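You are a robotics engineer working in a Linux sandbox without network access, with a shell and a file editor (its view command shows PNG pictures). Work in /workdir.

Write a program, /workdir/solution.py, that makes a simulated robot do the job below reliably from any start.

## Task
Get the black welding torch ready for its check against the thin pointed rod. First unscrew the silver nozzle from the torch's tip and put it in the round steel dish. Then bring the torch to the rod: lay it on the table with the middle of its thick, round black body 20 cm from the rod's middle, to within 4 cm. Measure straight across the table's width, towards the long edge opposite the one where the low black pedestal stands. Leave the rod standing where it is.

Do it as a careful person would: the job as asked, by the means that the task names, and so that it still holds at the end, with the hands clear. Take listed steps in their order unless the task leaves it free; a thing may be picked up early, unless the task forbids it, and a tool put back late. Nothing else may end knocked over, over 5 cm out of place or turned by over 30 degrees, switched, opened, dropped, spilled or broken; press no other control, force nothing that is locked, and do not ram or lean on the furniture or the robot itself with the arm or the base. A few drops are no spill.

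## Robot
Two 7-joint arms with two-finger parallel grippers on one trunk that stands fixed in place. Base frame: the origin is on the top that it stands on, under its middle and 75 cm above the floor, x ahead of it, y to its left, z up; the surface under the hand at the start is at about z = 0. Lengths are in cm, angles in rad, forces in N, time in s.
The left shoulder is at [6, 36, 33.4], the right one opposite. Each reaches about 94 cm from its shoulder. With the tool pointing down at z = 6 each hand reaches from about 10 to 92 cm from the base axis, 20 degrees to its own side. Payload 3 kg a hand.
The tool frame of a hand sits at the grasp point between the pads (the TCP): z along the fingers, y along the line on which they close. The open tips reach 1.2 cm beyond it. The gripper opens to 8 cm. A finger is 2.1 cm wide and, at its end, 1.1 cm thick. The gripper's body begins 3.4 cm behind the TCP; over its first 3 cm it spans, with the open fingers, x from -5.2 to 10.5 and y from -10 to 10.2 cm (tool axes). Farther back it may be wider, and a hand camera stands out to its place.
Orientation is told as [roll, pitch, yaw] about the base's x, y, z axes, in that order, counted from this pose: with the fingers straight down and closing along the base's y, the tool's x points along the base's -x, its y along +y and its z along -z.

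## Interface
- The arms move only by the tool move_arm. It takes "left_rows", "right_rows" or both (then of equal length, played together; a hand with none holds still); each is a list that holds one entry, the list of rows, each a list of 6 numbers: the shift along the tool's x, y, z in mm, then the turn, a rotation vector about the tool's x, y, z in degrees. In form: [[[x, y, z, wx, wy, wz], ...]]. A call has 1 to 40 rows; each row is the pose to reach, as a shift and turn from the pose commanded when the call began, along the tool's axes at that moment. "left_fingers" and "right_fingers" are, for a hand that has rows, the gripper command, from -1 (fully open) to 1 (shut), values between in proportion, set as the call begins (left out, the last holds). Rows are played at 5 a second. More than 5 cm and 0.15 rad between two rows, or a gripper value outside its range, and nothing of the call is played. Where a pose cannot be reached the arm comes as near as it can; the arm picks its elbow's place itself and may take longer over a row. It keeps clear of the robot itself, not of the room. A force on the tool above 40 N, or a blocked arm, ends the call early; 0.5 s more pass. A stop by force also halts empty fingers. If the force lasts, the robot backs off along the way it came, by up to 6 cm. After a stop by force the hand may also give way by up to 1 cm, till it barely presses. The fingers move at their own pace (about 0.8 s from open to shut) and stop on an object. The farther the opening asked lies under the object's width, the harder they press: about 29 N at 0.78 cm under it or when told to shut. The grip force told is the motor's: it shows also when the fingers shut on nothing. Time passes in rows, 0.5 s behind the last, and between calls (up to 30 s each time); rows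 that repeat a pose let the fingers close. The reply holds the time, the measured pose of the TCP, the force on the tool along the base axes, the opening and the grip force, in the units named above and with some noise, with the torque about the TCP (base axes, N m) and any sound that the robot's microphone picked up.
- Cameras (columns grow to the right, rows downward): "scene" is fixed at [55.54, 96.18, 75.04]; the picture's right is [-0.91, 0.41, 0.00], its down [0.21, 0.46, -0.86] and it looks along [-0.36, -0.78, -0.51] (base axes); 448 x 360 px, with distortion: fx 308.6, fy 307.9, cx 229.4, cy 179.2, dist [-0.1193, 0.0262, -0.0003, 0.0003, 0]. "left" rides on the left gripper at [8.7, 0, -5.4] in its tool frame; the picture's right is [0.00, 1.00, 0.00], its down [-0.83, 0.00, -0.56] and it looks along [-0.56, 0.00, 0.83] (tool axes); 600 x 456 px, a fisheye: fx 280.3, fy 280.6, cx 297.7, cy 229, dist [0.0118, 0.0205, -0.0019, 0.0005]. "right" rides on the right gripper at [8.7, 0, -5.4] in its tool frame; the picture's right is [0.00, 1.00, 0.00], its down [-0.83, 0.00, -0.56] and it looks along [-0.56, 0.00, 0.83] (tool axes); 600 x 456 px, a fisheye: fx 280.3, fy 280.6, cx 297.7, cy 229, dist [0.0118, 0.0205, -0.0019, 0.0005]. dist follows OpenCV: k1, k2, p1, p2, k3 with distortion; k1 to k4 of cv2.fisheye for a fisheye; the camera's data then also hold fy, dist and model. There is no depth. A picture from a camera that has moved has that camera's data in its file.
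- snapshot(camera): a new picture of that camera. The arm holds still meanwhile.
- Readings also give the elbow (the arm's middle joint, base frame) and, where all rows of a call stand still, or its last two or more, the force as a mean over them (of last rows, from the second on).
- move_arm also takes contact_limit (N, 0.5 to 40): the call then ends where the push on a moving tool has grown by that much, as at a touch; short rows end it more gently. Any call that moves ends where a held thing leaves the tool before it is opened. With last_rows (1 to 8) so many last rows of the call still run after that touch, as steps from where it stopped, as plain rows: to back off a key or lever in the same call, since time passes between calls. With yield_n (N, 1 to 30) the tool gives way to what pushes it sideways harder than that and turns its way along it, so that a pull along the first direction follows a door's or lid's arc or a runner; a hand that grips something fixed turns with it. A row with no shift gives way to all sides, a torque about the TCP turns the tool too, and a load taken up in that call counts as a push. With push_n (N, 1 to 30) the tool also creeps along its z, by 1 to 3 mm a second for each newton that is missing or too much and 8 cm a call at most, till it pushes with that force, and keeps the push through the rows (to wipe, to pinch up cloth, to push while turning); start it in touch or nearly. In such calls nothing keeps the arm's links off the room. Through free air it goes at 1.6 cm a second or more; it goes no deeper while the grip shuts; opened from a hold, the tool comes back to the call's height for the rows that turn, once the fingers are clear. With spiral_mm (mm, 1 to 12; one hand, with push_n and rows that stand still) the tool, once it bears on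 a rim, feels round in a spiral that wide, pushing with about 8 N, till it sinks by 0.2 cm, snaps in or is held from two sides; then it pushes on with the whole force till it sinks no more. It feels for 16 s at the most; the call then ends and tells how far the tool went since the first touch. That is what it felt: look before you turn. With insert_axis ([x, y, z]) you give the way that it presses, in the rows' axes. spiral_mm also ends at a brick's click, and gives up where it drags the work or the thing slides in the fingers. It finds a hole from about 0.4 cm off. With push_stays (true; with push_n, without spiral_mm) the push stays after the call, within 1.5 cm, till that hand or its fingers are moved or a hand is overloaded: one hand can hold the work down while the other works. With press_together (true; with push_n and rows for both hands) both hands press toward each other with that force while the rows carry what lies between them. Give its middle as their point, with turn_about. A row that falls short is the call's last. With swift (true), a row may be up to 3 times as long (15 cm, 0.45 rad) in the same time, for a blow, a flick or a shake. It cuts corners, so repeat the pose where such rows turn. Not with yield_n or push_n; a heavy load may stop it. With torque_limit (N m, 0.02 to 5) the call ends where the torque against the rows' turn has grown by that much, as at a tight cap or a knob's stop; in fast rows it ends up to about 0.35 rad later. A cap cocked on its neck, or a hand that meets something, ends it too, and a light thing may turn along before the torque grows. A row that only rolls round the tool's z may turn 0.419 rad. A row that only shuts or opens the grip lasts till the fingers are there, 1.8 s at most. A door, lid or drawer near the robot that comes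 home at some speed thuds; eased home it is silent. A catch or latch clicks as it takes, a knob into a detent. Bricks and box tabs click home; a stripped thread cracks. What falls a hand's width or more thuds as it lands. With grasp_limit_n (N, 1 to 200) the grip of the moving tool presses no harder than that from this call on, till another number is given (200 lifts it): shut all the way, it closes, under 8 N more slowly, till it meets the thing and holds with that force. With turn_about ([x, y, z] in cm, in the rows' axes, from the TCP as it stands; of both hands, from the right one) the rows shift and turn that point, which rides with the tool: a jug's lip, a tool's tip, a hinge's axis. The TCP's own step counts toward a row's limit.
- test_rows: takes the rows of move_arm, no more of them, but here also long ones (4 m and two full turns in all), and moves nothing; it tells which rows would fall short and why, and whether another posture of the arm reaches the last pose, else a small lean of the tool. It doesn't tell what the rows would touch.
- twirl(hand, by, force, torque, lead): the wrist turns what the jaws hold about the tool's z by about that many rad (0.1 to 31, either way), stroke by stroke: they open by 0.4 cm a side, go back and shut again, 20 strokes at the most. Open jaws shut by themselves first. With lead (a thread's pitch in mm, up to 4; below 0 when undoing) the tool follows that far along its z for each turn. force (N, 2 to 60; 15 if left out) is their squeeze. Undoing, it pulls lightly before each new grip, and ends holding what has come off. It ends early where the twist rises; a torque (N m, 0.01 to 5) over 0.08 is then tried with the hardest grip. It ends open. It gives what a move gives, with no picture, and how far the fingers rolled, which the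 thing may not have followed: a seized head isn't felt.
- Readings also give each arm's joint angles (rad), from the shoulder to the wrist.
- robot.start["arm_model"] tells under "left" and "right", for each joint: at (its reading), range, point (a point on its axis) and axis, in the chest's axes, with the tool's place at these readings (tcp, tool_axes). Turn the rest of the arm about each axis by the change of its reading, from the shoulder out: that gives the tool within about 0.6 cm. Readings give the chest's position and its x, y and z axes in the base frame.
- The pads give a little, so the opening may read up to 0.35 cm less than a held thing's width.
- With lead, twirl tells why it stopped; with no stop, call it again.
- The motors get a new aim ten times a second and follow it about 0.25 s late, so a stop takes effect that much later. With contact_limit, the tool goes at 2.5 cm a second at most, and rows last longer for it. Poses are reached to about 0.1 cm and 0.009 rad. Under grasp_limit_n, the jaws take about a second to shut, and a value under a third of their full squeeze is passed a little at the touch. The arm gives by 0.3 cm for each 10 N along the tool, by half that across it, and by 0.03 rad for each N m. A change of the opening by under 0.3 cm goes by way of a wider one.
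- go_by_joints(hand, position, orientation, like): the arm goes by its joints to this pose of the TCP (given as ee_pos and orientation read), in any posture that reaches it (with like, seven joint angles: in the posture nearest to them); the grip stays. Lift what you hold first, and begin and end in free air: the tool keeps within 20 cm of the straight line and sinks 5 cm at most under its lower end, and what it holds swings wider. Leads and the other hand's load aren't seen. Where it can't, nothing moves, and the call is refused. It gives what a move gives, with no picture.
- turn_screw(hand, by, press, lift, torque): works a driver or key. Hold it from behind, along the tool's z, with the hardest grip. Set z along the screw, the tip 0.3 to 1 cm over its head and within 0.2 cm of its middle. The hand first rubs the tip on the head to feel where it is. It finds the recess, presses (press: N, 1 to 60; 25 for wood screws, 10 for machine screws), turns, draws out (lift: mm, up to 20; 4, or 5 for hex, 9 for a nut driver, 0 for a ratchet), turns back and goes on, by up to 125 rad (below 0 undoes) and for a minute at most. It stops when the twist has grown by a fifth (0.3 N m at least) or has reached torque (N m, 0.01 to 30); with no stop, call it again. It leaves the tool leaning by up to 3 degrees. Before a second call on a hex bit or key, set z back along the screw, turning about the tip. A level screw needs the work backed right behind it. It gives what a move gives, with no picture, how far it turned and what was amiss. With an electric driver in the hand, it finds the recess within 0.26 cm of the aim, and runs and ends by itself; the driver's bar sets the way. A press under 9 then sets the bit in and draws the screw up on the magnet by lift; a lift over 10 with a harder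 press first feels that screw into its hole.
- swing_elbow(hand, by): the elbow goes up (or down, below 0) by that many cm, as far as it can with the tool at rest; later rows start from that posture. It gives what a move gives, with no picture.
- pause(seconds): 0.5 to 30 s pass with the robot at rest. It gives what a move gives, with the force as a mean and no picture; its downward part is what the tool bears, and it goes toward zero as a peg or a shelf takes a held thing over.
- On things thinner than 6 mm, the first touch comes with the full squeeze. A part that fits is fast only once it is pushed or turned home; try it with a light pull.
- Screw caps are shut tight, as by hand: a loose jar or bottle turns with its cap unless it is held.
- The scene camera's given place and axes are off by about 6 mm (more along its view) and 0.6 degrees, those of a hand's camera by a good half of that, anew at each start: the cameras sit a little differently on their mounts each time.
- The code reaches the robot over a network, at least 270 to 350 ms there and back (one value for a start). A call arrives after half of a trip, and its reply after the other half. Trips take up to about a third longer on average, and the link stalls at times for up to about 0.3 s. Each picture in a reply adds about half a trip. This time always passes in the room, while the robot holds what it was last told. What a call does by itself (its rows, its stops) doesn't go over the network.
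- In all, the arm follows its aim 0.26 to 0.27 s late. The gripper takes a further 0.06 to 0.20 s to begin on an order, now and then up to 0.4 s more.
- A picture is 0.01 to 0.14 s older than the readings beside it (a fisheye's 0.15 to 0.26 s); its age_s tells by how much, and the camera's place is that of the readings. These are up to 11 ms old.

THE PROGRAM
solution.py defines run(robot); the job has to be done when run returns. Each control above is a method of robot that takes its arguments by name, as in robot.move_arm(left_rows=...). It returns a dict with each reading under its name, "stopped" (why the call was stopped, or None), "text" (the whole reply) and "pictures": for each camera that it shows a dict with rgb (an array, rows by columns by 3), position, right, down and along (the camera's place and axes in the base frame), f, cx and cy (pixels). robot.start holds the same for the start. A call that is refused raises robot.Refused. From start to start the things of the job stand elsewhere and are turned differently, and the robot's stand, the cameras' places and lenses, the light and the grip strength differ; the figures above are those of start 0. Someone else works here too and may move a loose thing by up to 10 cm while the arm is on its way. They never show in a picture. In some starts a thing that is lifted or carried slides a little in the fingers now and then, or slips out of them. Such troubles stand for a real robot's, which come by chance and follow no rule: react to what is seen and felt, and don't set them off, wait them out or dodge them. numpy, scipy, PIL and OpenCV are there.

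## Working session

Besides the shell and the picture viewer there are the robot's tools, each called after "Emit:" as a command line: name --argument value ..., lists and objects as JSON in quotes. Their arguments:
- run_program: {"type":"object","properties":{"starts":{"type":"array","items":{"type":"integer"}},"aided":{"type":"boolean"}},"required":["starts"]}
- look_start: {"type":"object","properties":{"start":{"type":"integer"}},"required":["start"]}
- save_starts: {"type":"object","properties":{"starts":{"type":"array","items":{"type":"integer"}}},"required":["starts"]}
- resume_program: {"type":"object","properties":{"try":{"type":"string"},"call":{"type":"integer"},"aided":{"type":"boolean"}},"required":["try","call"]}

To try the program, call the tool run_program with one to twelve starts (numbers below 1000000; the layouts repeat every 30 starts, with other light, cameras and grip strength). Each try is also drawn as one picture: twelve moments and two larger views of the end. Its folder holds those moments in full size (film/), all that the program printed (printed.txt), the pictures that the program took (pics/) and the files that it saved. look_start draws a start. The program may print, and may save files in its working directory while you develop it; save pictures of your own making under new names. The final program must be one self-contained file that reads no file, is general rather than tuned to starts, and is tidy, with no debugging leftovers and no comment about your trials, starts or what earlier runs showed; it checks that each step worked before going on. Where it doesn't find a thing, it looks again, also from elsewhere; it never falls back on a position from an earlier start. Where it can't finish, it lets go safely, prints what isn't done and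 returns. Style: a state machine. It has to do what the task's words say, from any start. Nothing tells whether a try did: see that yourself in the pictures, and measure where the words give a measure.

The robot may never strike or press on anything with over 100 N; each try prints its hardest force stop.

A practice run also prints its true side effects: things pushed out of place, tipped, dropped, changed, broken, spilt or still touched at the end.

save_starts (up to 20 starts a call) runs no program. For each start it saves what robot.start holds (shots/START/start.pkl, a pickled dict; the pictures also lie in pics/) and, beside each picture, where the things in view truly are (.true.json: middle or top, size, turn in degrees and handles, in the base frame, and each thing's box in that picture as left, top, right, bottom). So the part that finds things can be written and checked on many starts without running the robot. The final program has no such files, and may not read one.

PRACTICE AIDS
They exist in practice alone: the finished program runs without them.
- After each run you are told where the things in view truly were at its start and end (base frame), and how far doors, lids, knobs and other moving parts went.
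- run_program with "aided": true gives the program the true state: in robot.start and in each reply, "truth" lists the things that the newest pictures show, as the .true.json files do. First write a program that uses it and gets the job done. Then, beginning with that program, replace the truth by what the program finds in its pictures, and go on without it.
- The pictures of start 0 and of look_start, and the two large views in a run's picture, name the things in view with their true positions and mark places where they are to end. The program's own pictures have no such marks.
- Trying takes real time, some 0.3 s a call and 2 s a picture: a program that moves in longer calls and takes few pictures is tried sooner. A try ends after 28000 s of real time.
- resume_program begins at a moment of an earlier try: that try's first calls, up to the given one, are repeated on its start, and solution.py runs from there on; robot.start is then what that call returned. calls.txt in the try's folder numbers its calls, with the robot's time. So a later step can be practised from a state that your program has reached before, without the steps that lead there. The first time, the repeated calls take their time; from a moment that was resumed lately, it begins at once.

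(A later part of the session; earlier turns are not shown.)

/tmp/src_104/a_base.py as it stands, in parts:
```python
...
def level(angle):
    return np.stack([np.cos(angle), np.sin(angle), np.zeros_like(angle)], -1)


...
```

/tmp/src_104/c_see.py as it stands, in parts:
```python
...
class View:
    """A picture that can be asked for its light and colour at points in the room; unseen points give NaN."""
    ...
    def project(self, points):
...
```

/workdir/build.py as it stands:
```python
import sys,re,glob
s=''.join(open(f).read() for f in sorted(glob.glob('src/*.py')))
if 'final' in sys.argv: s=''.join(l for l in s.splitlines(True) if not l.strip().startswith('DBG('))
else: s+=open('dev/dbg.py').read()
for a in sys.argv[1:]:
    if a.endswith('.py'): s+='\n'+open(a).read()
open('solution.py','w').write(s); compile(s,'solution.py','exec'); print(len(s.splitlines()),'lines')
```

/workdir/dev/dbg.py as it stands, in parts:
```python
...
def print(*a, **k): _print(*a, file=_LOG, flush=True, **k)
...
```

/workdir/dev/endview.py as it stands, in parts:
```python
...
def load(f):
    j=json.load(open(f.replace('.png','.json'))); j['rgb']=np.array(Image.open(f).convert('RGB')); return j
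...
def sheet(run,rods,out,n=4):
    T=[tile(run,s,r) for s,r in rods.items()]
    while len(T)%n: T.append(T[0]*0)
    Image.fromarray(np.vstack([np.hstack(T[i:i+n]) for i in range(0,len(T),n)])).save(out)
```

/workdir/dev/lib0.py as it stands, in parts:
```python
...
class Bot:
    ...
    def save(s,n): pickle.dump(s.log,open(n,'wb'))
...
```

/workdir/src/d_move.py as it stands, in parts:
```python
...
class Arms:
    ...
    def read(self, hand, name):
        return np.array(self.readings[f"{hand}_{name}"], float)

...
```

Emit:
run_program --starts '[810,811,812,813,814,815,816,817,818,819,820,821]'

```text
start 810: the program ran to its end; ended at 373 s after 167 calls; force stops 0; side effects: none; picture: runs/107_start810/film.png
truly, at the start (base frame, cm): welding torch middle [48.3, -3.2, 3.9], turned 26.0 degrees; gas nozzle middle [34.1, 4.6, 1.1], turned 26.0 degrees; steel parts dish middle [20.8, 23.2, 2.1], turned 100.0 degrees; welding table top top [7.1, 7.1, 0.0], turned -45.0 degrees
truly, at the end (base frame, cm): welding torch middle [-7.4, -14.6, 3.2], turned 38.0 degrees; gas nozzle middle [20.5, 20.1, 2.4], turned -90.0 degrees; steel parts dish middle [20.8, 23.2, 2.1], turned 100.0 degrees; welding table top top [7.1, 7.1, 0.0], turned -45.0 degrees; thin pointed rod middle [15.5, -5.9, 6.9], turned -33.0 degrees

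start 811: the program ran to its end; ended at 342 s after 147 calls; force stops 0; side effects: none; picture: runs/107_start811/film.png
truly, at the start (base frame, cm): welding torch middle [51.9, -21.4, 3.9], turned -19.0 degrees; gas nozzle middle [47.4, -5.9, 1.1], turned -19.0 degrees; steel parts dish middle [48.1, 40.1, 2.1], turned -72.0 degrees; welding table top top [30.0, 15.0, 0.0], turned -90.0 degrees; contact tip middle [50.6, 40.9, 1.7], turned 33.0 degrees; contact tip middle [49.0, 40.4, 1.7], turned 28.0 degrees; contact tip middle [47.3, 39.8, 1.7], turned 23.0 degrees; contact tip middle [45.7, 39.3, 1.7], turned 18.0 degrees; thin pointed rod middle [34.0, 7.8, 6.9], turned -78.0 degrees
truly, at the end (base frame, cm): welding torch middle [15.7, -1.3, 3.8], turned 172.0 degrees; gas nozzle middle [49.4, 37.4, 2.4], turned -70.0 degrees; steel parts dish middle [48.2, 39.9, 2.1], turned -72.0 degrees; welding table top top [30.0, 15.0, 0.0], turned -90.0 degrees; thin pointed rod middle [34.0, 7.8, 6.9], turned -78.0 degrees; contact tip middle [45.8, 39.2, 1.7], turned 18.0 degrees; contact tip middle [47.5, 39.7, 1.7], turned 23.0 degrees; contact tip middle [49.1, 40.2, 1.7], turned 28.0 degrees; contact tip middle [50.7, 40.8, 1.7], turned 33.0 degrees

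start 812: the program ran to its end; ended at 337 s after 149 calls; force stops 0; side effects: none; picture: runs/107_start812/film.png
truly, at the start (base frame, cm): welding torch middle [51.9, -26.4, 3.9], turned -19.0 degrees; gas nozzle middle [47.4, -10.9, 1.1], turned -19.0 degrees; steel parts dish middle [49.1, 41.7, 2.1], turned 82.0 degrees; welding table top top [30.0, 10.0, 0.0], turned -90.0 degrees; thin pointed rod middle [33.1, -3.0, 6.9], turned -78.0 degrees
truly, at the end (base frame, cm): welding torch middle [19.5, 4.5, 3.8], turned -55.0 degrees; gas nozzle middle [48.9, 39.0, 2.4], turned -101.0 degrees; steel parts dish middle [49.1, 41.7, 2.1], turned 82.0 degrees; welding table top top [30.0, 10.0, 0.0], turned -90.0 degrees; thin pointed rod middle [33.1, -3.0, 6.9], turned -78.0 degrees; contact tip middle [46.6, 42.0, 1.7], turned -173.0 degrees

start 813: the program ran to its end; ended at 669 s after 293 calls; force stops 0; side effects: none; picture: runs/107_start813/film.png
truly, at the start (base frame, cm): welding torch middle [51.9, -26.4, 3.9], turned -19.0 degrees; gas nozzle middle [47.4, -10.9, 1.1], turned -19.0 degrees; steel parts dish middle [57.5, 9.4, 2.1], turned -112.0 degrees; welding table top top [30.0, 10.0, 0.0], turned -90.0 degrees; contact tip middle [59.9, 8.4, 1.7], turned -7.0 degrees; contact tip middle [58.3, 9.1, 1.7], turned -12.0 degrees; contact tip middle [56.8, 9.7, 1.7], turned -17.0 degrees; contact tip middle [55.2, 10.3, 1.7], turned -22.0 degrees
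truly, at the end (base frame, cm): welding torch middle [19.0, -9.1, 3.8], turned -85.0 degrees; gas nozzle middle [59.0, 12.6, 2.4], turned -110.0 degrees; steel parts dish middle [57.5, 9.4, 2.1], turned -112.0 degrees; welding table top top [30.0, 10.0, 0.0], turned -90.0 degrees; thin pointed rod middle [30.4, -13.8, 6.9], turned -78.0 degrees
Trouble: the nozzle does not come off

start 814: the program ran to its end; ended at 322 s after 141 calls; force stops 0; side effects: none; picture: runs/107_start814/film.png
truly, at the start (base frame, cm): welding torch middle [51.9, -26.4, 3.9], turned -19.0 degrees; gas nozzle middle [47.4, -10.9, 1.1], turned -19.0 degrees; steel parts dish middle [28.6, 25.9, 2.1], turned -159.0 degrees; welding table top top [30.0, 10.0, 0.0], turned -90.0 degrees; thin pointed rod middle [31.5, -5.4, 6.9], turned -78.0 degrees
truly, at the end (base frame, cm): welding torch middle [20.1, -1.7, 3.8], turned -79.0 degrees; gas nozzle middle [31.3, 27.1, 2.4], turned -163.0 degrees; steel parts dish middle [28.6, 25.9, 2.1], turned -159.0 degrees; welding table top top [30.0, 10.0, 0.0], turned -90.0 degrees; thin pointed rod middle [31.5, -5.4, 6.9], turned -78.0 degrees; contact tip middle [29.5, 23.4, 1.7], turned -54.0 degrees; contact tip middle [28.9, 25.0, 1.7], turned -59.0 degrees; contact tip middle [28.3, 26.6, 1.7], turned -64.0 degrees; contact tip middle [27.7, 28.2, 1.7], turned -69.0 degrees

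start 815: the program ran to its end; ended at 326 s after 140 calls; force stops 0; side effects: none; picture: runs/107_start815/film.png
truly, at the start (base frame, cm): welding torch middle [51.9, -21.4, 3.9], turned -19.0 degrees; gas nozzle middle [47.4, -5.9, 1.1], turned -19.0 degrees; steel parts dish middle [57.5, 8.6, 2.1], turned -80.0 degrees; welding table top top [30.0, 15.0, 0.0], turned -90.0 degrees; contact tip middle [60.1, 9.1, 1.7], turned 25.0 degrees; contact tip middle [58.4, 8.8, 1.7], turned 20.0 degrees; contact tip middle [56.7, 8.5, 1.7], turned 15.0 degrees; contact tip middle [55.0, 8.2, 1.7], turned 10.0 degrees; thin pointed rod middle [29.7, 2.1, 6.9], turned -78.0 degrees
truly, at the end (base frame, cm): welding torch middle [12.8, -5.8, 3.8], turned 163.0 degrees; gas nozzle middle [58.0, 6.1, 2.4], turned -79.0 degrees; steel parts dish middle [57.5, 8.6, 2.1], turned -80.0 degrees; welding table top top [30.0, 15.0, 0.0], turned -90.0 degrees; thin pointed rod middle [29.7, 2.1, 6.9], turned -78.0 degrees

start 816: the program ran to its end; ended at 425 s after 183 calls; force stops 0; side effects: none; picture: runs/107_start816/film.png
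truly, at the start (base frame, cm): welding torch middle [51.9, -26.4, 3.9], turned -19.0 degrees; gas nozzle middle [47.4, -10.9, 1.1], turned -19.0 degrees; steel parts dish middle [43.0, 18.5, 2.1], turned 103.0 degrees; welding table top top [30.0, 10.0, 0.0], turned -90.0 degrees; contact tip middle [45.4, 19.1, 1.7], turned -167.0 degrees; contact tip middle [43.8, 18.7, 1.7], turned -162.0 degrees; contact tip middle [42.1, 18.3, 1.7], turned -157.0 degrees; contact tip middle [40.5, 17.9, 1.7], turned -152.0 degrees; thin pointed rod middle [31.1, 4.1, 6.9], turned -78.0 degrees
truly, at the end (base frame, cm): welding torch middle [18.5, -2.5, 2.8], turned 68.0 degrees; gas nozzle middle [44.1, 15.4, 2.4], turned 104.0 degrees; steel parts dish middle [43.0, 18.5, 2.1], turned 103.0 degrees; welding table top top [30.0, 10.0, 0.0], turned -90.0 degrees; thin pointed rod middle [31.1, 4.1, 6.9], turned -78.0 degrees; contact tip middle [40.5, 17.9, 1.7], turned -152.0 degrees; contact tip middle [42.1, 18.3, 1.7], turned -157.0 degrees; contact tip middle [43.8, 18.7, 1.7], turned -162.0 degrees; contact tip middle [45.4, 19.1, 1.7], turned -167.0 degrees
Trouble: the right arm was stopped: stopped in row 40 (right hand): the held thing left the tool; the commanded pose is now the measured one

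start 817: the program ran to its end; ended at 346 s after 151 calls; force stops 0; side effects: none; picture: runs/107_start817/film.png
truly, at the start (base frame, cm): welding torch middle [51.9, -26.4, 3.9], turned -19.0 degrees; gas nozzle middle [47.4, -10.9, 1.1], turned -19.0 degrees; steel parts dish middle [55.3, 32.3, 2.1], turned 152.0 degrees; welding table top top [30.0, 10.0, 0.0], turned -90.0 degrees; contact tip middle [54.1, 30.0, 1.7], turned -103.0 degrees; contact tip middle [54.9, 31.5, 1.7], turned -108.0 degrees; contact tip middle [55.7, 33.0, 1.7], turned -113.0 degrees; contact tip middle [56.5, 34.5, 1.7], turned -118.0 degrees; thin pointed rod middle [37.5, 3.0, 6.9], turned -78.0 degrees
truly, at the end (base frame, cm): welding torch middle [20.4, -5.8, 3.8], turned 177.0 degrees; gas nozzle middle [58.1, 31.4, 2.4], turned -30.0 degrees; steel parts dish middle [55.3, 32.3, 2.1], turned 152.0 degrees; welding table top top [30.0, 10.0, 0.0], turned -90.0 degrees; thin pointed rod middle [37.5, 3.0, 6.9], turned -78.0 degrees; contact tip middle [55.7, 33.0, 1.7], turned -113.0 degrees; contact tip middle [54.9, 31.5, 1.7], turned -108.0 degrees; contact tip middle [56.5, 34.5, 1.7], turned -118.0 degrees; contact tip middle [54.1, 30.0, 1.7], turned -103.0 degrees

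start 818: the program ran to its end; ended at 320 s after 143 calls; force stops 0; side effects: none; picture: runs/107_start818/film.png
truly, at the start (base frame, cm): welding torch middle [51.9, -21.4, 3.9], turned -19.0 degrees; gas nozzle middle [47.4, -5.9, 1.1], turned -19.0 degrees; steel parts dish middle [42.9, 43.0, 2.1], turned 178.0 degrees; welding table top top [30.0, 15.0, 0.0], turned -90.0 degrees; contact tip middle [42.8, 40.4, 1.7], turned -77.0 degrees; contact tip middle [42.9, 42.1, 1.7], turned -82.0 degrees; contact tip middle [42.9, 43.8, 1.7], turned -87.0 degrees; contact tip middle [43.0, 45.5, 1.7], turned -92.0 degrees; thin pointed rod middle [31.0, -11.7, 6.9], turned -78.0 degrees
truly, at the end (base frame, cm): welding torch middle [19.3, -7.6, 3.8], turned -84.0 degrees; gas nozzle middle [45.9, 43.4, 2.4], turned 0.0 degrees; steel parts dish middle [42.9, 43.0, 2.1], turned 178.0 degrees; welding table top top [30.0, 15.0, 0.0], turned -90.0 degrees; thin pointed rod middle [31.0, -11.7, 6.9], turned -78.0 degrees; contact tip middle [42.8, 40.4, 1.7], turned -77.0 degrees; contact tip middle [42.9, 42.1, 1.7], turned -82.0 degrees; contact tip middle [42.9, 43.8, 1.7], turned -87.0 degrees; contact tip middle [43.0, 45.5, 1.7], turned -92.0 degrees

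start 819: the program ran to its end; ended at 358 s after 152 calls; force stops 0; side effects: none; picture: runs/107_start819/film.png
truly, at the start (base frame, cm): welding torch middle [51.9, -26.4, 3.9], turned -19.0 degrees; gas nozzle middle [47.4, -10.9, 1.1], turned -19.0 degrees; steel parts dish middle [60.2, 2.4, 2.1], turned -84.0 degrees; welding table top top [30.0, 10.0, 0.0], turned -90.0 degrees; contact tip middle [57.7, 2.1, 1.7], turned 6.0 degrees; contact tip middle [59.4, 2.3, 1.7], turned 11.0 degrees; contact tip middle [61.1, 2.5, 1.7], turned 16.0 degrees; contact tip middle [62.8, 2.7, 1.7], turned 21.0 degrees; thin pointed rod middle [28.8, 14.4, 6.9], turned -78.0 degrees
truly, at the end (base frame, cm): welding torch middle [15.6, 8.8, 3.8], turned -148.0 degrees; gas nozzle middle [61.2, -0.7, 2.4], turned -85.0 degrees; steel parts dish middle [60.2, 2.4, 2.1], turned -84.0 degrees; welding table top top [30.0, 10.0, 0.0], turned -90.0 degrees; thin pointed rod middle [28.8, 14.4, 6.9], turned -78.0 degrees

start 820: the program ran to its end; ended at 326 s after 143 calls; force stops 0; side effects: none; picture: runs/107_start820/film.png
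truly, at the start (base frame, cm): welding torch middle [51.9, -31.4, 3.9], turned -19.0 degrees; gas nozzle middle [47.4, -15.9, 1.1], turned -19.0 degrees; steel parts dish middle [40.3, 37.4, 2.1], turned -74.0 degrees; welding table top top [30.0, 5.0, 0.0], turned -90.0 degrees; thin pointed rod middle [39.9, -1.8, 6.9], turned -78.0 degrees
truly, at the end (base frame, cm): welding torch middle [23.8, 6.7, 3.8], turned -43.0 degrees; gas nozzle middle [40.7, 34.2, 2.4], turned -75.0 degrees; steel parts dish middle [40.3, 37.4, 2.1], turned -74.0 degrees; welding table top top [30.0, 5.0, 0.0], turned -90.0 degrees; thin pointed rod middle [39.9, -1.8, 6.9], turned -78.0 degrees; contact tip middle [37.9, 36.7, 1.7], turned 16.0 degrees; contact tip middle [39.5, 37.2, 1.7], turned 21.0 degrees; contact tip middle [42.8, 38.1, 1.7], turned 31.0 degrees; contact tip middle [41.2, 37.6, 1.7], turned 26.0 degrees

start 821: the program ran to its end; ended at 316 s after 141 calls; force stops 0; side effects: none; picture: runs/107_start821/film.png
truly, at the start (base frame, cm): welding torch middle [51.9, -31.4, 3.9], turned -19.0 degrees; gas nozzle middle [47.4, -15.9, 1.1], turned -19.0 degrees; steel parts dish middle [50.8, 13.8, 2.1], turned -68.0 degrees; welding table top top [30.0, 5.0, 0.0], turned -90.0 degrees; contact tip middle [51.6, 14.1, 1.7], turned 32.0 degrees; contact tip middle [53.2, 14.8, 1.7], turned 37.0 degrees; contact tip middle [50.1, 13.5, 1.7], turned 27.0 degrees; contact tip middle [48.5, 12.8, 1.7], turned 22.0 degrees; thin pointed rod middle [37.6, -1.1, 6.9], turned -78.0 degrees
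truly, at the end (base frame, cm): welding torch middle [22.3, 6.1, 3.8], turned -52.0 degrees; gas nozzle middle [52.1, 10.6, 2.4], turned -70.0 degrees; steel parts dish middle [50.8, 13.8, 2.1], turned -68.0 degrees; welding table top top [30.0, 5.0, 0.0], turned -90.0 degrees; thin pointed rod middle [37.6, -1.1, 6.9], turned -78.0 degrees; contact tip middle [48.5, 12.8, 1.7], turned 22.0 degrees; contact tip middle [50.1, 13.5, 1.7], turned 27.0 degrees; contact tip middle [51.6, 14.1, 1.7], turned 32.0 degrees; contact tip middle [53.2, 14.8, 1.7], turned 37.0 degrees
```

```bash
cd /workdir && cat > dev/meas.py <<'EOF'
import numpy as np
def meas(T):
    for s,(c,yaw,rod) in T.items():
        a=np.array([-1,0.]) if s%30 else np.array([-1,-1])/2**.5; g=np.array(rod)+20*a; o=[]
        for m in (1,-1):
            h=np.radians(yaw+m*130.6); R=np.array([[np.cos(h),-np.sin(h)],[np.sin(h),np.cos(h)]])
            o.append(np.linalg.norm(np.array(c)-R@[8.5,-3.4*m]-g))
        print(s,'miss %.1f (mirror %.1f)'%tuple(o))
EOF
python3 - <<'EOF'
exec(open('dev/meas.py').read()); exec(open('dev/endview.py').read())
T={810:((-7.4,-14.6),38,(15.5,-5.9)),811:((15.7,-1.3),172,(34,7.8)),812:((19.5,4.5),-55,(33.1,-3)),813:((19,-9.1),-85,(30.4,-13.8)),814:((20.1,-1.7),-79,(31.5,-5.4)),815:((12.8,-5.8),163,(29.7,2.1)),816:((18.5,-2.5),68,(31.1,4.1)),817:((20.4,-5.8),177,(37.5,3)),818:((19.3,-7.6),-84,(31,-11.7)),819:((15.6,8.8),-148,(28.8,14.4)),820:((23.8,6.7),-43,(39.9,-1.8)),821:((22.3,6.1),-52,(37.6,-1.1))}
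meas(T); sheet('107',{s:v[2] for s,v in T.items()},'v/e107.png')
EOF
cat runs/107_start813/printed.txt; sed -n '1,400p' runs/107_start813/calls.txt | cut -c1-130 | awk 'NR%6==0' | head -60
```

```text
810 miss 1.2 (mirror 18.4)
811 miss 0.1 (mirror 17.4)
812 miss 1.0 (mirror 18.2)
813 miss 1.0 (mirror 17.7)
814 miss 1.1 (mirror 17.8)
815 miss 3.1 (mirror 15.5)
816 miss 18.0 (mirror 0.8)
817 miss 0.4 (mirror 17.3)
818 miss 0.3 (mirror 17.4)
819 miss 0.3 (mirror 17.0)
820 miss 0.2 (mirror 17.5)
821 miss 0.6 (mirror 16.8)
Trouble: the nozzle does not come off
6 8.9 s snapshot
12 25.8 s go_by_joints
18 46.2 s test_rows
24 64.3 s move_arm
30 75.3 s snapshot
36 87.4 s move_arm
42 97.9 s move_arm
48 110.5 s move_arm
54 121.9 s move_arm
60 134.2 s move_arm
66 145.4 s move_arm
72 156.9 s move_arm
78 171.1 s move_arm
84 185.3 s move_arm
90 199.1 s move_arm
96 213.6 s move_arm
102 226.3 s move_arm
108 239.4 s move_arm
114 254.0 s move_arm
120 268.2 s move_arm
126 282.1 s move_arm
132 296.2 s move_arm
138 309.4 s move_arm
144 322.4 s move_arm
150 336.2 s move_arm
156 349.3 s move_arm
162 360.9 s move_arm
168 379.9 s move_arm
174 394.8 s snapshot
180 408.8 s go_by_joints
186 424.4 s move_arm
192 445.6 s move_arm
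198 457.8 s move_arm
204 467.9 s move_arm
210 479.7 s move_arm
216 489.7 s move_arm
222 503.5 s move_arm
228 517.0 s move_arm
234 530.8 s move_arm
240 543.5 s move_arm
246 557.6 s move_arm
252 571.5 s move_arm
258 582.2 s move_arm
264 596.7 s go_by_joints
270 609.7 s move_arm
276 618.1 s go_by_joints
282 643.4 s move_arm
288 660.2 s move_arm
```

View /workdir/v/e107.png

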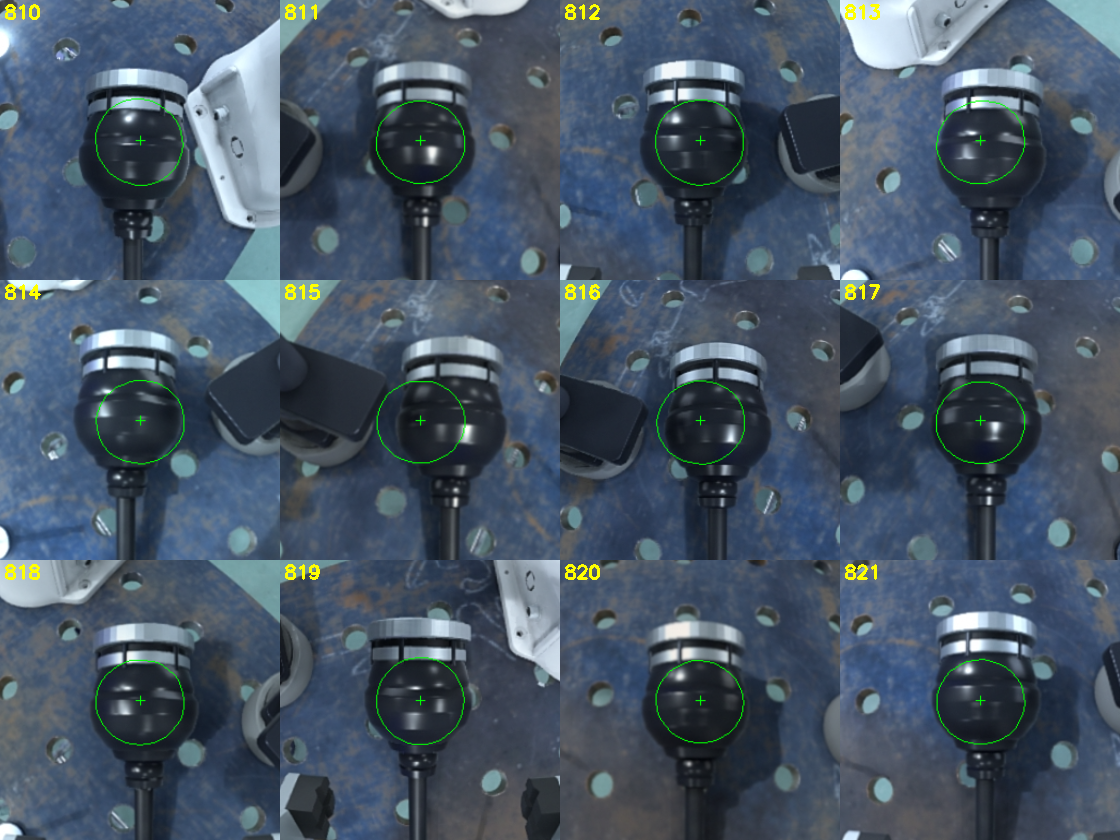

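```bash
cd /workdir && python3 build.py && cat dev/dbg.py
```

```text
1518 lines


# ---- development hooks
import pickle, time as _time, traceback
np.set_printoptions(precision=2, suppress=True, linewidth=200)
_LOG = open('log.txt', 'w')
_print = print
def print(*a, **k): _print(*a, file=_LOG, flush=True, **k)
_S = {'views': [], 'truth': {}, 'arms': None, 'seen': {}}
def DBG(*a):
    print('   ', *[round(float(x), 2) if isinstance(x, (float, np.floating)) else x for x in a])
def _truth(r):
    for t in r.get('truth') or []:
        if t['name'] in ('welding torch', 'steel parts dish', 'thin pointed rod', 'gas nozzle'):
            c = np.array(t.get('centre', t.get('top'))); o = _S['truth'].get(t['name'])
            if o is None or np.linalg.norm(np.array(o.get('centre', o.get('top'))) - c) > 0.6:
                print('      TRUE', t['name'], c, t.get('yaw'), t.get('tilt'))
                _S['truth'][t['name']] = t
class _Spy:
    def __init__(s, robot): s._r = robot; s.start = robot.start; s.Refused = robot.Refused; s.n = 0; _truth(robot.start)
    def __getattr__(s, name):
        def f(**kw):
            s.n += 1
            try: r = getattr(s._r, name)(**kw)
            except s._r.Refused as e:
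                print('    REFUSED', s.n, name, str(e)[:200]); raise
            if r.get('stopped'): print('    stop', s.n, name, r['stopped'][:90])
            for l in r['text'].split('\n'):
                if 'sound' in l.lower() or 'hear' in l.lower(): print('    SOUND', s.n, l[:150])
            if 'left_force' in r: _S.setdefault('calls', []).append((s.n, name, {k: v for k, v in r.items() if k not in ('pictures', 'text', 'truth')}))
            if name == 'snapshot':
                _truth(r); a = _S['arms']
                _S['views'].append(dict(n=s.n, state=_S.get('state'), camera=kw['camera'], picture=r['pictures'][kw['camera']], truth=r.get('truth'),
                                        readings={k: v for k, v in a.readings.items() if k not in ('pictures', 'text', 'truth', 'arm_model')}, errors=a.mounting_errors))
            return r
        return f
def _wrap(name):
    f = getattr(Job, name)
    def g(self, *a, **k):
        _S['state'] = name; _S['arms'] = self.arms
        print('==', name, 'call', self.arms.robot.n, 't', self.arms.readings['clock'])
        return f(self, *a, **k)
    g.__name__ = name
    setattr(Job, name, g)
_src = [n for n in Job.__dict__ if callable(Job.__dict__[n])]
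for _n in _src[_src.index('survey'):]:
    if _n != 'go_on': _wrap(_n)
MOST_TROUBLES = 4
_run = run
def run(robot):
    try: _run(_Spy(robot))
    except Exception as e:
        print(traceback.format_exc()[-1200:]); _print('EXC', repr(e))
    _LOG.close(); _print(''.join(l[:110].rstrip() + '\n' for l in open('log.txt') if any(w in l for w in ('Trouble:', '  check ', 'SOUND', 'Not done', 'MODE')))[-700:])
    pickle.dump(dict(views=_S['views'], calls=_S.get('calls'), arm_model=robot.start.get('arm_model')), open('log.pkl', 'wb'))
```

Emit:
run_program --starts '[813,801]' --aided true

```text
start 813: the program ran to its end; ended at 497 s after 217 calls; force stops 0; side effects: none; picture: runs/108_start813/film.png
truly, at the start (base frame, cm): welding torch middle [51.9, -26.4, 3.9], turned -19.0 degrees; gas nozzle middle [47.4, -10.9, 1.1], turned -19.0 degrees; steel parts dish middle [57.5, 9.4, 2.1], turned -112.0 degrees; welding table top top [30.0, 10.0, 0.0], turned -90.0 degrees; contact tip middle [59.9, 8.4, 1.7], turned -7.0 degrees; contact tip middle [58.3, 9.1, 1.7], turned -12.0 degrees; contact tip middle [56.8, 9.7, 1.7], turned -17.0 degrees; contact tip middle [55.2, 10.3, 1.7], turned -22.0 degrees
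truly, at the end (base frame, cm): welding torch middle [21.1, -8.6, 4.6], turned -94.0 degrees; gas nozzle middle [56.4, 7.1, 2.4], turned -116.0 degrees; steel parts dish middle [57.5, 9.4, 2.1], turned -112.0 degrees; welding table top top [30.0, 10.0, 0.0], turned -90.0 degrees; contact tip middle [55.2, 10.3, 1.7], turned -22.0 degrees; contact tip middle [56.8, 9.7, 1.7], turned -17.0 degrees; contact tip middle [58.3, 9.1, 1.7], turned -12.0 degrees; contact tip middle [59.9, 8.4, 1.7], turned -7.0 degrees
    SOUND 161 heard: thud
Trouble: the right arm was stopped: stopped in row 12 (right hand): the held thing left the tool; the commande
Trouble: the torch is not where it should be
Trouble: the torch is not where it should be

start 801: the program ran to its end; ended at 438 s after 196 calls; force stops 0; side effects: none; picture: runs/108_start801/film.png
truly, at the start (base frame, cm): welding torch middle [51.9, -26.4, 3.9], turned -19.0 degrees; gas nozzle middle [47.4, -10.9, 1.1], turned -19.0 degrees; steel parts dish middle [59.5, 38.5, 2.1], turned 75.0 degrees; welding table top top [30.0, 10.0, 0.0], turned -90.0 degrees; contact tip middle [61.9, 37.8, 1.7], turned 165.0 degrees; contact tip middle [60.3, 38.3, 1.7], turned 170.0 degrees; contact tip middle [58.6, 38.7, 1.7], turned 175.0 degrees; contact tip middle [57.0, 39.2, 1.7], turned 180.0 degrees; thin pointed rod middle [39.1, 3.7, 6.9], turned -78.0 degrees
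truly, at the end (base frame, cm): welding torch middle [25.4, 10.7, 3.8], turned -62.0 degrees; gas nozzle middle [59.5, 35.8, 2.4], turned -105.0 degrees; steel parts dish middle [59.5, 38.5, 2.1], turned 75.0 degrees; welding table top top [30.0, 10.0, 0.0], turned -90.0 degrees; thin pointed rod middle [39.1, 3.7, 6.9], turned -78.0 degrees; contact tip middle [58.6, 38.7, 1.7], turned 175.0 degrees; contact tip middle [60.3, 38.3, 1.7], turned 170.0 degrees; contact tip middle [61.9, 37.8, 1.7], turned 165.0 degrees
    check [21.33  6.19  4.9   1.11  1.76  1.42  0.  ] [39.33  3.52  0.  ] 3.46
    check [19.32  4.14  4.9   1.19  1.76  1.42  0.  ] [39.33  3.56  0.  ] 0.53
```

```bash
cd /workdir && grep -v "bear\|pull\|drawn\|postures\|carry\|test " runs/108_start813/log.txt | cut -c1-170 | sed -n '1,200p'
```

```text
      TRUE welding torch [ 51.9 -26.4   3.9] -19.0 92
      TRUE gas nozzle [ 47.4 -10.9   1.1] -19.0 92
      TRUE steel parts dish [57.5  9.4  2.1] -112.0 0
    mount [ 0.3  -0.19 -0.1 ] 0.63
    mount [ 0.29 -0.39 -0.01] 0.61
== survey call 0 t 0.0
    reach left 6 [ 0.29 -0.54  0.08  2.43  0.24  1.42  0.29]
    reach right 6 [-0.65 -0.83  0.79  2.38  0.65  1.68 -0.15]
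      TRUE thin pointed rod [ 30.4 -13.8   6.9] -78.0 0
    reach left 6 [ 0.15  0.24 -0.01  1.47  0.15  1.97  0.14]
    reach right 6 [-0.35  0.28  0.58  1.48  0.05  1.96  0.24]
    table 0.69 1143.0 0.0
      fit [ 30.2 -13.6   0. ] 0.85 0.26
      fit [57.28  9.47  0.  ] 0.73 0.19
      fit [ 51.65 -35.14   4.9    1.97   1.76   1.42   0.  ] 0.58 0.3
      rolls [0.52 0.42 0.35 0.43 0.38 0.34]
== take_torch call 9 t 12.2
    reach left 6 [-0.03 -0.04 -0.2   1.97  0.27  2.03 -0.43]
    reach right 0 [-0.31 -0.1   0.97  2.5  -0.75  1.06 -0.82]
    sight [ 51.99 -35.43   4.9    1.97   1.76   1.42   0.  ] 0.64 moved [ 0.39 -0.21  0.    0.  ]
    sight [ 51.97 -35.34   4.9    1.97   1.76   1.42   0.  ] 0.5 moved [-0.02  0.09  0.    0.01]
    at nut [ 0.07  0.03 -0.01] [ 0.6  0.1 -0.3]
    shut [-0.49 -0.34  0.09] 3.64 19.8
== stand_torch call 17 t 37.2
    lifted [  0.7   1.1 -12.3] [-0.03 -0.64  0.02] 3.64
    carried [  0.2  -0.4 -13.5] [-0.01  0.01 -0.01] 3.64
    stop 22 move_arm stopped in row 5 (right hand): the force on the tool changed by as much as was asked; the 
    touched [-0.01  0.1   0.8 ] [ -0.2  -0.8 -13. ] 3.64
    back off right [2.2, 4.4, 29.3, 157.4]
== take_torch call 27 t 74.3
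    reach right 0 [-1.32  0.07  0.88  2.51  0.94  1.26 -2.54]
      TRUE welding torch [ 51.  -19.1  14.8] -13.0 42
      TRUE gas nozzle [ 52.7 -19.4  31.1] -13.0 42
    sight [ 47.67 -18.1    6.65   1.85   0.     1.42   0.  ] 0.7 moved [-0.33  0.93  0.    0.36]
    sight [ 47.63 -17.17   6.65   2.85   0.     1.42   0.  ] 0.66 moved [-0.04  0.93  0.    1.36]
    at nut [ 0.11 -0.2   0.11] [-1.  -3.1  1.9]
    shut [-1.53  0.74 -4.56] 3.67 20.6
== stand_torch call 34 t 90.0
    lifted [  0.9   0.3 -12. ] [ 0.01 -0.07  0.01] 3.67
    carried [ -0.5  -0.2 -12.6] [-0.01 -0.08  0.05] 3.67
    stop 39 move_arm stopped in row 9 (right hand): the force on the tool changed by as much as was asked; the 
    touched [-0.04 -0.05  0.14] [  0.1   0.  -14.1] 3.67
== meet_nozzle call 42 t 112.7
    reach left 0 [0.17 0.72 0.12 1.64 1.53 1.74 1.49]
      TRUE welding torch [ 51.4 -20.3  14.9] -14.0 42
      TRUE gas nozzle [ 53.3 -20.2  31.2] -14.0 42
    nozzle [ 53.24 -20.44  30.97] [ 0.67 -0.14  0.73] prior [ 52.84 -20.07  31.31] [ 0.64 -0.14  0.76] 0.73
== loosen call 53 t 134.3
      stroke 0 0.0 [0.11 0.03 0.13 0.04 0.14] 3.5 20.2
      stroke 1 -0.15 [-0.02] 7.8 19.9
      stroke 2 0.0 [0.18 0.27 0.12 0.   0.02] 6.6 19.7
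      stroke 3 0.15 [-0.03] 6.9 20.0
      stroke 4 0.0 [-0.    0.01 -0.04 -0.05 -0.  ] 6.3 20.3
== unscrew call 85 t 194.5
      stroke 5 0.0 [-0.02] 4.3 19.9
      stroke 6 0.0 [-0.01] 4.2 19.6
      stroke 7 0.0 [-0.06] 5.9 19.8
      stroke 8 0.0 [-0.01] 6.8 20.0
      stroke 9 0.0 [-0.] 5.3 19.9
      stroke 10 0.0 [0.03] 4.5 19.7
      stroke 11 0.0 [-0.01] 5.3 20.0
      stroke 12 0.0 [0.01] 4.0 20.3
      stroke 13 0.0 [-0.06] 4.9 19.9
      stroke 14 0.0 [0.02] 5.7 19.8
== place_nozzle call 139 t 314.8
    reach left 5 [ 0.44  0.19  0.04  2.07 -0.01  0.88  1.27]
      TRUE gas nozzle [57.3  9.5 24.1] -45.0 90
      fit [57.42  9.54  0.  ] 0.81 0.27
    dish [57.42  9.54  0.  ] [57.28  9.47  0.  ]
    copper 383.05 0.03 0.14
    reach left 3 [ 0.37  0.22  0.16  2.07 -0.05  0.85  0.12]
      TRUE gas nozzle [56.3  6.9 11.6] -115.0 90
      fit [57.09  9.54  0.  ] 0.74 0.35
    dish [57.09  9.54  0.  ] [57.42  9.54  0.  ]
    in dish [-0.06  0.03 -0.14] [-0.4  0.4 -0.2]
      TRUE gas nozzle [56.4  7.1  2.4] -116.0 90
      in dish [55.87  7.29  2.4   2.7 ] 0.54 2
== survey call 151 t 336.9
    reach left 6 [ 0.06 -0.56  0.27  2.42  0.33  1.46  0.19]
    reach left 6 [-0.02  0.24  0.19  1.47  0.12  1.97  0.17]
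      fit [ 30.2 -13.6   0. ] 0.78 0.32
      fit [57.38  9.58  0.  ] 0.67 0.17
== lay_torch call 156 t 343.2
    reach left 6 [-0.17 -0.04 -0.07  1.97  0.27  2.04 -0.43]
    lifted [  0.8   0.1 -12.4] [-0.01 -0.08  0.03] 3.67
    stop 161 move_arm stopped in row 12 (right hand): the held thing left the tool; the commanded pose is now th
    SOUND 161 heard: thud
Trouble: the right arm was stopped: stopped in row 12 (right hand): the held thing left the tool; the commanded pose is now the measured one
== recover call 161 t 369.9
    back off right [0.0, 0.0, 0.0, 0.0]
== survey call 165 t 381.2
    reach left 9 [-0.6  -0.88  0.46  2.43  0.82  1.8   0.47]
      TRUE welding torch [24.  -2.   6.5] -83.0 72
    reach right 6 [-0.74 -0.89  0.83  2.37  0.7   1.73 -0.21]
    reach left 6 [-0.27  0.26  0.48  1.47  0.07  1.96  0.22]
    reach right 6 [-0.48  0.31  0.74  1.48  0.01  1.96  0.27]
      fit [ 30.2 -13.6   0. ] 0.63 0.28
      fit [57.29  9.53  0.  ] 0.64 0.18
      fit [16.59 -5.97  4.9   1.1   1.76  1.42  0.  ] 0.35 0.13
      rolls [0.3  0.31 0.36 0.27 0.32 0.35]
== take_torch call 174 t 394.1
    reach left 6 [-0.58 -0.04  0.33  1.97  0.28  2.04 -0.44]
    reach right 0 [ 0.37  0.63  0.94  1.77 -0.29  1.74  0.38]
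    sight [16.52 -7.09  4.9   1.18  1.76  1.42  0.  ] 0.31 moved [ 0.05 -1.01  0.    0.09]
Trouble: the torch is not where it should be
== recover call 178 t 407.2
== survey call 179 t 410.2
    reach right 6 [-0.44 -0.7   0.66  2.4   0.54  1.58 -0.03]
    reach left 6 [-0.18  0.25  0.37  1.47  0.09  1.96  0.2 ]
    reach right 6 [-0.47  0.3   0.73  1.48  0.02  1.96  0.27]
      fit [ 30.2 -13.6   0. ] 0.64 0.27
      fit [57.3  9.5  0. ] 0.72 0.22
      fit [16.64 -6.79  4.9   1.15  1.76  1.42  0.  ] 0.38 0.2
      rolls [0.32 0.33 0.42 0.3  0.34 0.39]
== take_torch call 187 t 420.1
    reach left 6 [-0.39 -0.04  0.15  1.97  0.28  2.04 -0.44]
    reach right 2 [ 0.32  0.35  1.04  2.02 -0.27  1.57  0.68]
    sight [16.53 -6.99  4.9   0.94  1.54  2.8  -0.3 ] 0.59 moved [ 0.08 -0.28  0.    0.01]
    sight [16.59 -6.92  4.9   0.95  1.54  2.8  -0.3 ] 0.58 moved [0.06 0.08 0.   0.01]
    at nut [0.12 0.09 0.01] [-0.3  0.4 -0.6]
    shut [-0.69  0.65  0.33] 3.62 20.2
== lay_torch call 195 t 443.8
    lifted [ -0.7   0.  -12.6] [-0.14 -0.69  0.12] 3.62
    carried [ -1.1  -0.2 -12.5] [-0.09 -0.71  0.2 ] 3.62
    stop 199 move_arm stopped in row 9 (right hand): the force on the tool changed by as much as was asked; the 
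    touched [0.34 0.57 1.75] [  1.3   0.6 -10.4] 3.62
    back off right [0.0, 0.0, 0.0, 0.0]
== check call 206 t 479.5
      TRUE welding torch [21.1 -8.6  4.6] -94.0 82
    sight [12.43 -9.87  4.9   0.69  1.54  2.5   0.  ] 0.32 moved [1.68 3.38 0.   0.07]
Trouble: the torch is not where it should be
== recover call 207 t 479.5
== survey call 208 t 482.4
    reach left 6 [-0.55 -0.76  0.73  2.39  0.6   1.63 -0.09]
    reach right 6 [ 0.81 -0.58 -0.35  2.44  0.03  1.39  0.5 ]
    reach left 6 [-0.33  0.27  0.56  1.47  0.06  1.96  0.24]
    reach right 6 [ 0.45  0.25 -0.36  1.47  0.21  1.98  0.08]
      fit [ 30.2 -13.6   0. ] 0.84 0.19
      fit [57.3   9.48  0.  ] 0.71 0.16
      fit [ 12.36 -11.46   4.9    0.66   1.76   1.42   0.  ] 0.5 0.23
      rolls [0.47 0.33 0.21 0.33 0.26 0.25]
```

View /workdir/runs/108_start813/film.png

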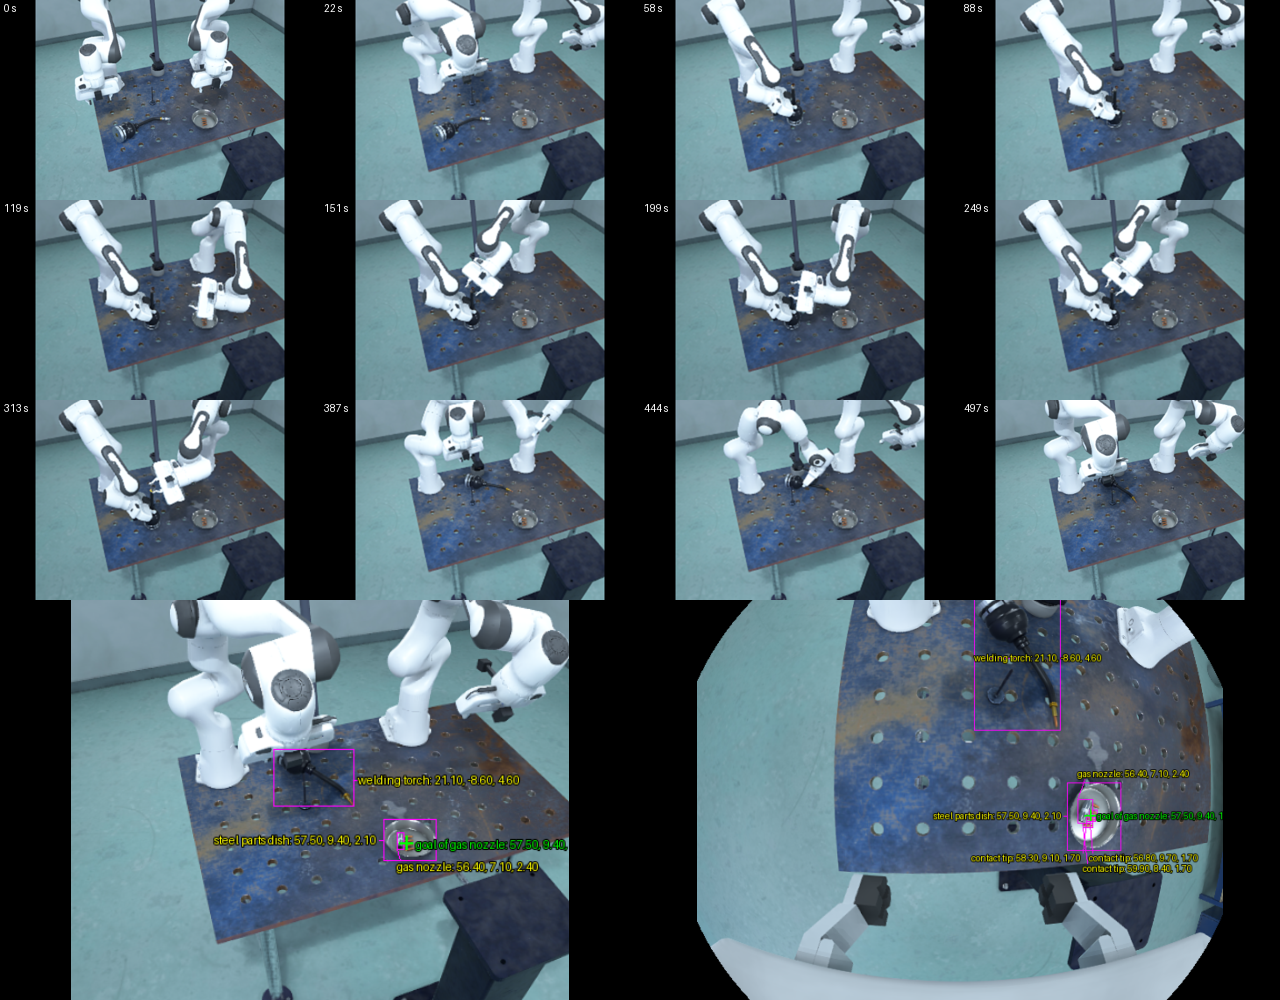

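```bash
cd /workdir && ls runs/108_start813/pics | tail -12; python3 - <<'EOF'
exec(open('dev/endview.py').read())
import glob
fs=sorted(glob.glob('runs/108_start813/pics/*_right.png'))[-3:]+sorted(glob.glob('runs/108_start813/pics/*_left.png'))[-2:]
T=[]
for f in fs:
    p=load(f); v=S.View(p); g=np.array([10.4,-13.8,4.9]); img=p['rgb'].copy()
    c=v.project(g+4*S.level(np.linspace(0,6.283,40))).astype(np.int32); cv2.polylines(img,[c],True,(0,255,0),1)
    u=v.project(np.array([12.36,-11.46,4.9])).astype(int); cv2.drawMarker(img,tuple(map(int,u)),(255,0,0),cv2.MARKER_CROSS,6)
    w=int(np.clip(np.ptp(c,axis=0).max()*2.2,60,200)); pad=np.pad(img,((300,300),(300,300),(0,0)))
    T.append(cv2.resize(pad[u[1]+300-w:u[1]+300+w,u[0]+300-w:u[0]+300+w],(380,380)))
T.append(T[0]*0)
Image.fromarray(np.vstack([np.hstack(T[:3]),np.hstack(T[3:])])).save('v/x.png')
EOF
grep -v "bear\|pull\|drawn\|postures\|carry\|test \|reach\|fit\|TRUE" runs/108_start801/log.txt | cut -c1-140 | sed -n '8,70p'
```

```text
245_right.json
245_right.png
248_left.json
248_left.png
250_right.json
250_right.png
252_left.json
252_left.png
255_right.json
255_right.png
256_scene.json
256_scene.png
    sight [ 52.1  -35.4    4.9    1.96   1.76   1.42   0.  ] 0.51 moved [ 0.05 -0.02  0.    0.  ]
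    at nut [0.03 0.06 0.02] [ 0.  -0.4 -0.2]
    shut [ 1.73  3.63 -0.83] 3.65 20.9
== stand_torch call 17 t 35.0
    lifted [  0.2   0.  -12.9] [-0.05 -0.65 -0.02] 3.65
    carried [ -0.5   1.4 -13.1] [-0.04 -0.05 -0.  ] 3.65
    stop 22 move_arm stopped in row 11 (right hand): the force on the tool changed by as much as was asked; the
    touched [-0.03  0.09 -0.18] [ -0.4   0.  -12.9] 3.65
== meet_nozzle call 24 t 63.0
    nozzle [ 53.27 -19.99  30.97] [ 0.66 -0.15  0.73] prior [ 52.89 -20.04  31.31] [ 0.64 -0.13  0.76] 0.78
== loosen call 35 t 83.2
      stroke 0 0.0 [0.12 0.06 0.07 0.09 0.11] 4.6 20.8
      stroke 1 -0.15 [0.] 6.8 20.9
      stroke 2 0.0 [-0.01 -0.03 -0.01  0.   -0.  ] 5.2 21.2
== unscrew call 57 t 122.1
      stroke 3 0.0 [0.02] 5.5 21.3
      stroke 4 0.0 [-0.02] 4.3 20.9
      stroke 5 0.0 [0.01] 4.2 21.4
      stroke 6 0.0 [-0.03] 5.4 21.4
      stroke 7 0.0 [0.03] 6.1 20.9
      stroke 8 0.0 [-0.02] 3.6 21.0
      stroke 9 0.0 [0.05] 2.0 21.4
      stroke 10 0.0 [0.01] 6.1 20.6
      stroke 11 0.0 [-0.07] 6.0 21.1
      stroke 12 0.0 [0.05] 7.4 20.7
      stroke 13 0.0 [0.] 7.3 20.9
== place_nozzle call 117 t 252.8
    dish [59.84 38.46  0.  ] [59.58 38.38  0.  ]
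    copper 368.48 0.03 0.14
    dish [59.11 38.4   0.  ] [59.84 38.46  0.  ]
    in dish [-0.05  0.05 -0.05] [ 0.7 -0.4 -0.4]
      in dish [59.69 35.51  2.4   2.85] 0.65 2
== survey call 129 t 275.1
== lay_torch call 134 t 281.1
    lifted [ -0.1   0.5 -11. ] [-0.01 -0.03 -0.02] 3.65
    carried [  0.5   0.6 -12.5] [ 0.   -0.72  0.01] 3.63
    stop 139 move_arm stopped in row 7 (right hand): the force on the tool changed by as much as was asked; the 
    touched [2.03 2.97 3.22] [ -0.5   0.7 -11.8] 3.63
    back off right [3.7, 0.3, 0.0, 1.4]
== check call 150 t 329.9
    sight [21.33  6.19  4.9   1.11  1.76  1.42  0.  ] 0.56 moved [2.41 2.55 0.   0.04]
    check [21.33  6.19  4.9   1.11  1.76  1.42  0.  ] [39.33  3.52  0.  ] 3.46
== take_torch call 153 t 329.9
    REFUSED 155 go_by_joints it found no way there; nothing moved
    REFUSED 156 go_by_joints it found no way there; nothing moved
== shift_torch call 156 t 333.6
    shift [28.48 20.63  1.81] [-0.43 -0.87  0.25] [21.33  6.19  4.9   1.11  1.76  1.42  0.  ] [21.33  6.19  4.9   0.61  1.76  1.42  0.  ]
    at neck [0.06 0.07 0.17] [-3.1  1.3  0.9] 1.83
    led [-1.2  4.1  1. ] 1.83
    stop 162 move_arm stopped in row 5 (right hand): the force on the tool changed by as much as was asked; the 
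    back off right [0.1, 0.0, 0.0, 5.1]
== survey call 166 t 363.8
      rolls [0.54 0.31 0.25 0.45 0.32 0.28]
== take_torch call 174 t 373.7
    sight [22.29  7.31  4.9   0.56  1.76  1.42  0.  ] 0.62 moved [-0.18  0.27  0.   -0.01]
    sight [22.27  7.39  4.9   0.65  1.76  1.42  0.  ] 0.38 moved [-0.02  0.08  0.    0.09]
    at nut [ 0.04 -0.09 -0.04] [-0.1  0.9 -0.2]
    shut [-1.21 -1.65 -0.17] 3.63 20.1
== lay_torch call 182 t 397.3
    lifted [ -0.3   0.  -12.1] [ 0.03 -0.75  0.01] 3.63
    carried [  0.2  -0.2 -11.5] [ 0.02 -0.72 -0.  ] 3.63
    stop 187 move_arm stopped in row 9 (right hand): the force on the tool changed by as much as was asked; the 
    touched [0.   0.12 0.13] [ 0.  -0.3 -9.2] 3.63
```

View /workdir/v/x.png

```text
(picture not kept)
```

```bash
cd /workdir && sed -n '/^def torch_model\|^def fit_torch\|^TORCH\|^def find_torch/,/^$/p' src/c_see.py | head -120; grep -n "^def \|^class " src/c_see.py
```

```text
def fit_torch(views, stance, reaches):
    """The stance, near the given one, at which the views show the torch at rest; and its score."""
    for reach in reaches:
        stance, score = climb(lambda trials: np.mean([torch_score(view, torch_at(trials), reach) for view in views], 0),
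                              stance, stance_of(1, 1, heading=0.4 if is_standing(stance) else 0.07) * reach)
    return stance, score

def find_torch(views, points):
    """The stance of the lying or standing torch: a dark ball with a thin dark neck running out of it."""
    around, spots = level(np.arange(0, 2 * np.pi, np.pi / 8)), clear_spots(points, BODY_RADIUS - 1, TRUNK)
    total = 0
    for view in views:
        middle = spots[:, None] + Z * BODY_RADIUS
        sight = unit(middle - view.eye)
        right = unit(np.cross(sight, view.axes[1]))
        rays = around[:, :1] * right + around[:, 1:2] * np.cross(sight, right)
        total = total + soft(view.at("light", middle + rays * 5.8) - view.at("light", middle + rays * 3.6), 0.4).mean(-1)
    fits = []
    for middle, _ in peaks(total, spots, 3, 8):
        near, headings = np.linspace(-2.4, 2.4, 5), np.arange(0, 2 * np.pi, 0.08)
        x, y, heading = (part.ravel() for part in np.meshgrid(middle[0] + near, middle[1] + near, headings))
        kinds = lying(x, y, heading, LYING_ROLL), lying(x, y, heading, -LYING_ROLL), standing(x, y, heading, LYING_ROLL)
        rough = [trials[sum(torch_score(view, torch_at(trials), 0.8) for view in views).argmax()] for trials in kinds]
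        fits.append(max((fit_torch(views, stance, (0.8, 0.45)) for stance in rough), key=lambda fit: fit[1]))
    stance = best_fit(fits, 0.3, 1.0)
    if stance is None or is_standing(stance):
        return stance
    fits = [fit_torch(views, lying(*stance[[0, 1, 3]], side * roll), (0.8, 0.45, 0.3))
            for side in (1, -1) for roll in (LYING_ROLL, *ROLLED_OVER)]
    DBG('  rolls', np.array([score for _, score in fits]))
    return max(fits, key=lambda fit: fit[1] - 0.08 * abs(fit[0][5]))[0]

5:class View:
51:def soft(contrast, full):
56:def grid(centre, half, step):
62:def peaks(score, points, count, apart):
72:class Table:
88:def find_table(views):
119:def find_rod(views, points):
137:def best_fit(fits, least, lead):
144:def clear_spots(points, radius, capsules):
150:def find_dish(views, points, step):
176:def sideways(eye, origin, axis):
183:def contour(eye, origin, axis, profile):
193:def facing(eye, origin, axis, height, radius):
201:def edge_votes(view, layer, parts, reach, full):
207:def brass_votes(view, bend, tip, reach):
213:def torch_score(view, poses, reach):
222:def fit_torch(views, stance, reaches):
230:def find_torch(views, points):
256:def find_nozzle(views, spots):
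278:def bars(middles):
283:def find_nozzle_in_dish(views, dish):
306:def fit_nozzle(views, pose):
328:def free_places(view, dish):
342:def mounting_error(picture, tool):
```

```bash
cd /workdir && python3 build.py final && cmp solution.py bak/final_107.py && echo same
```

```text
1434 lines
same
```

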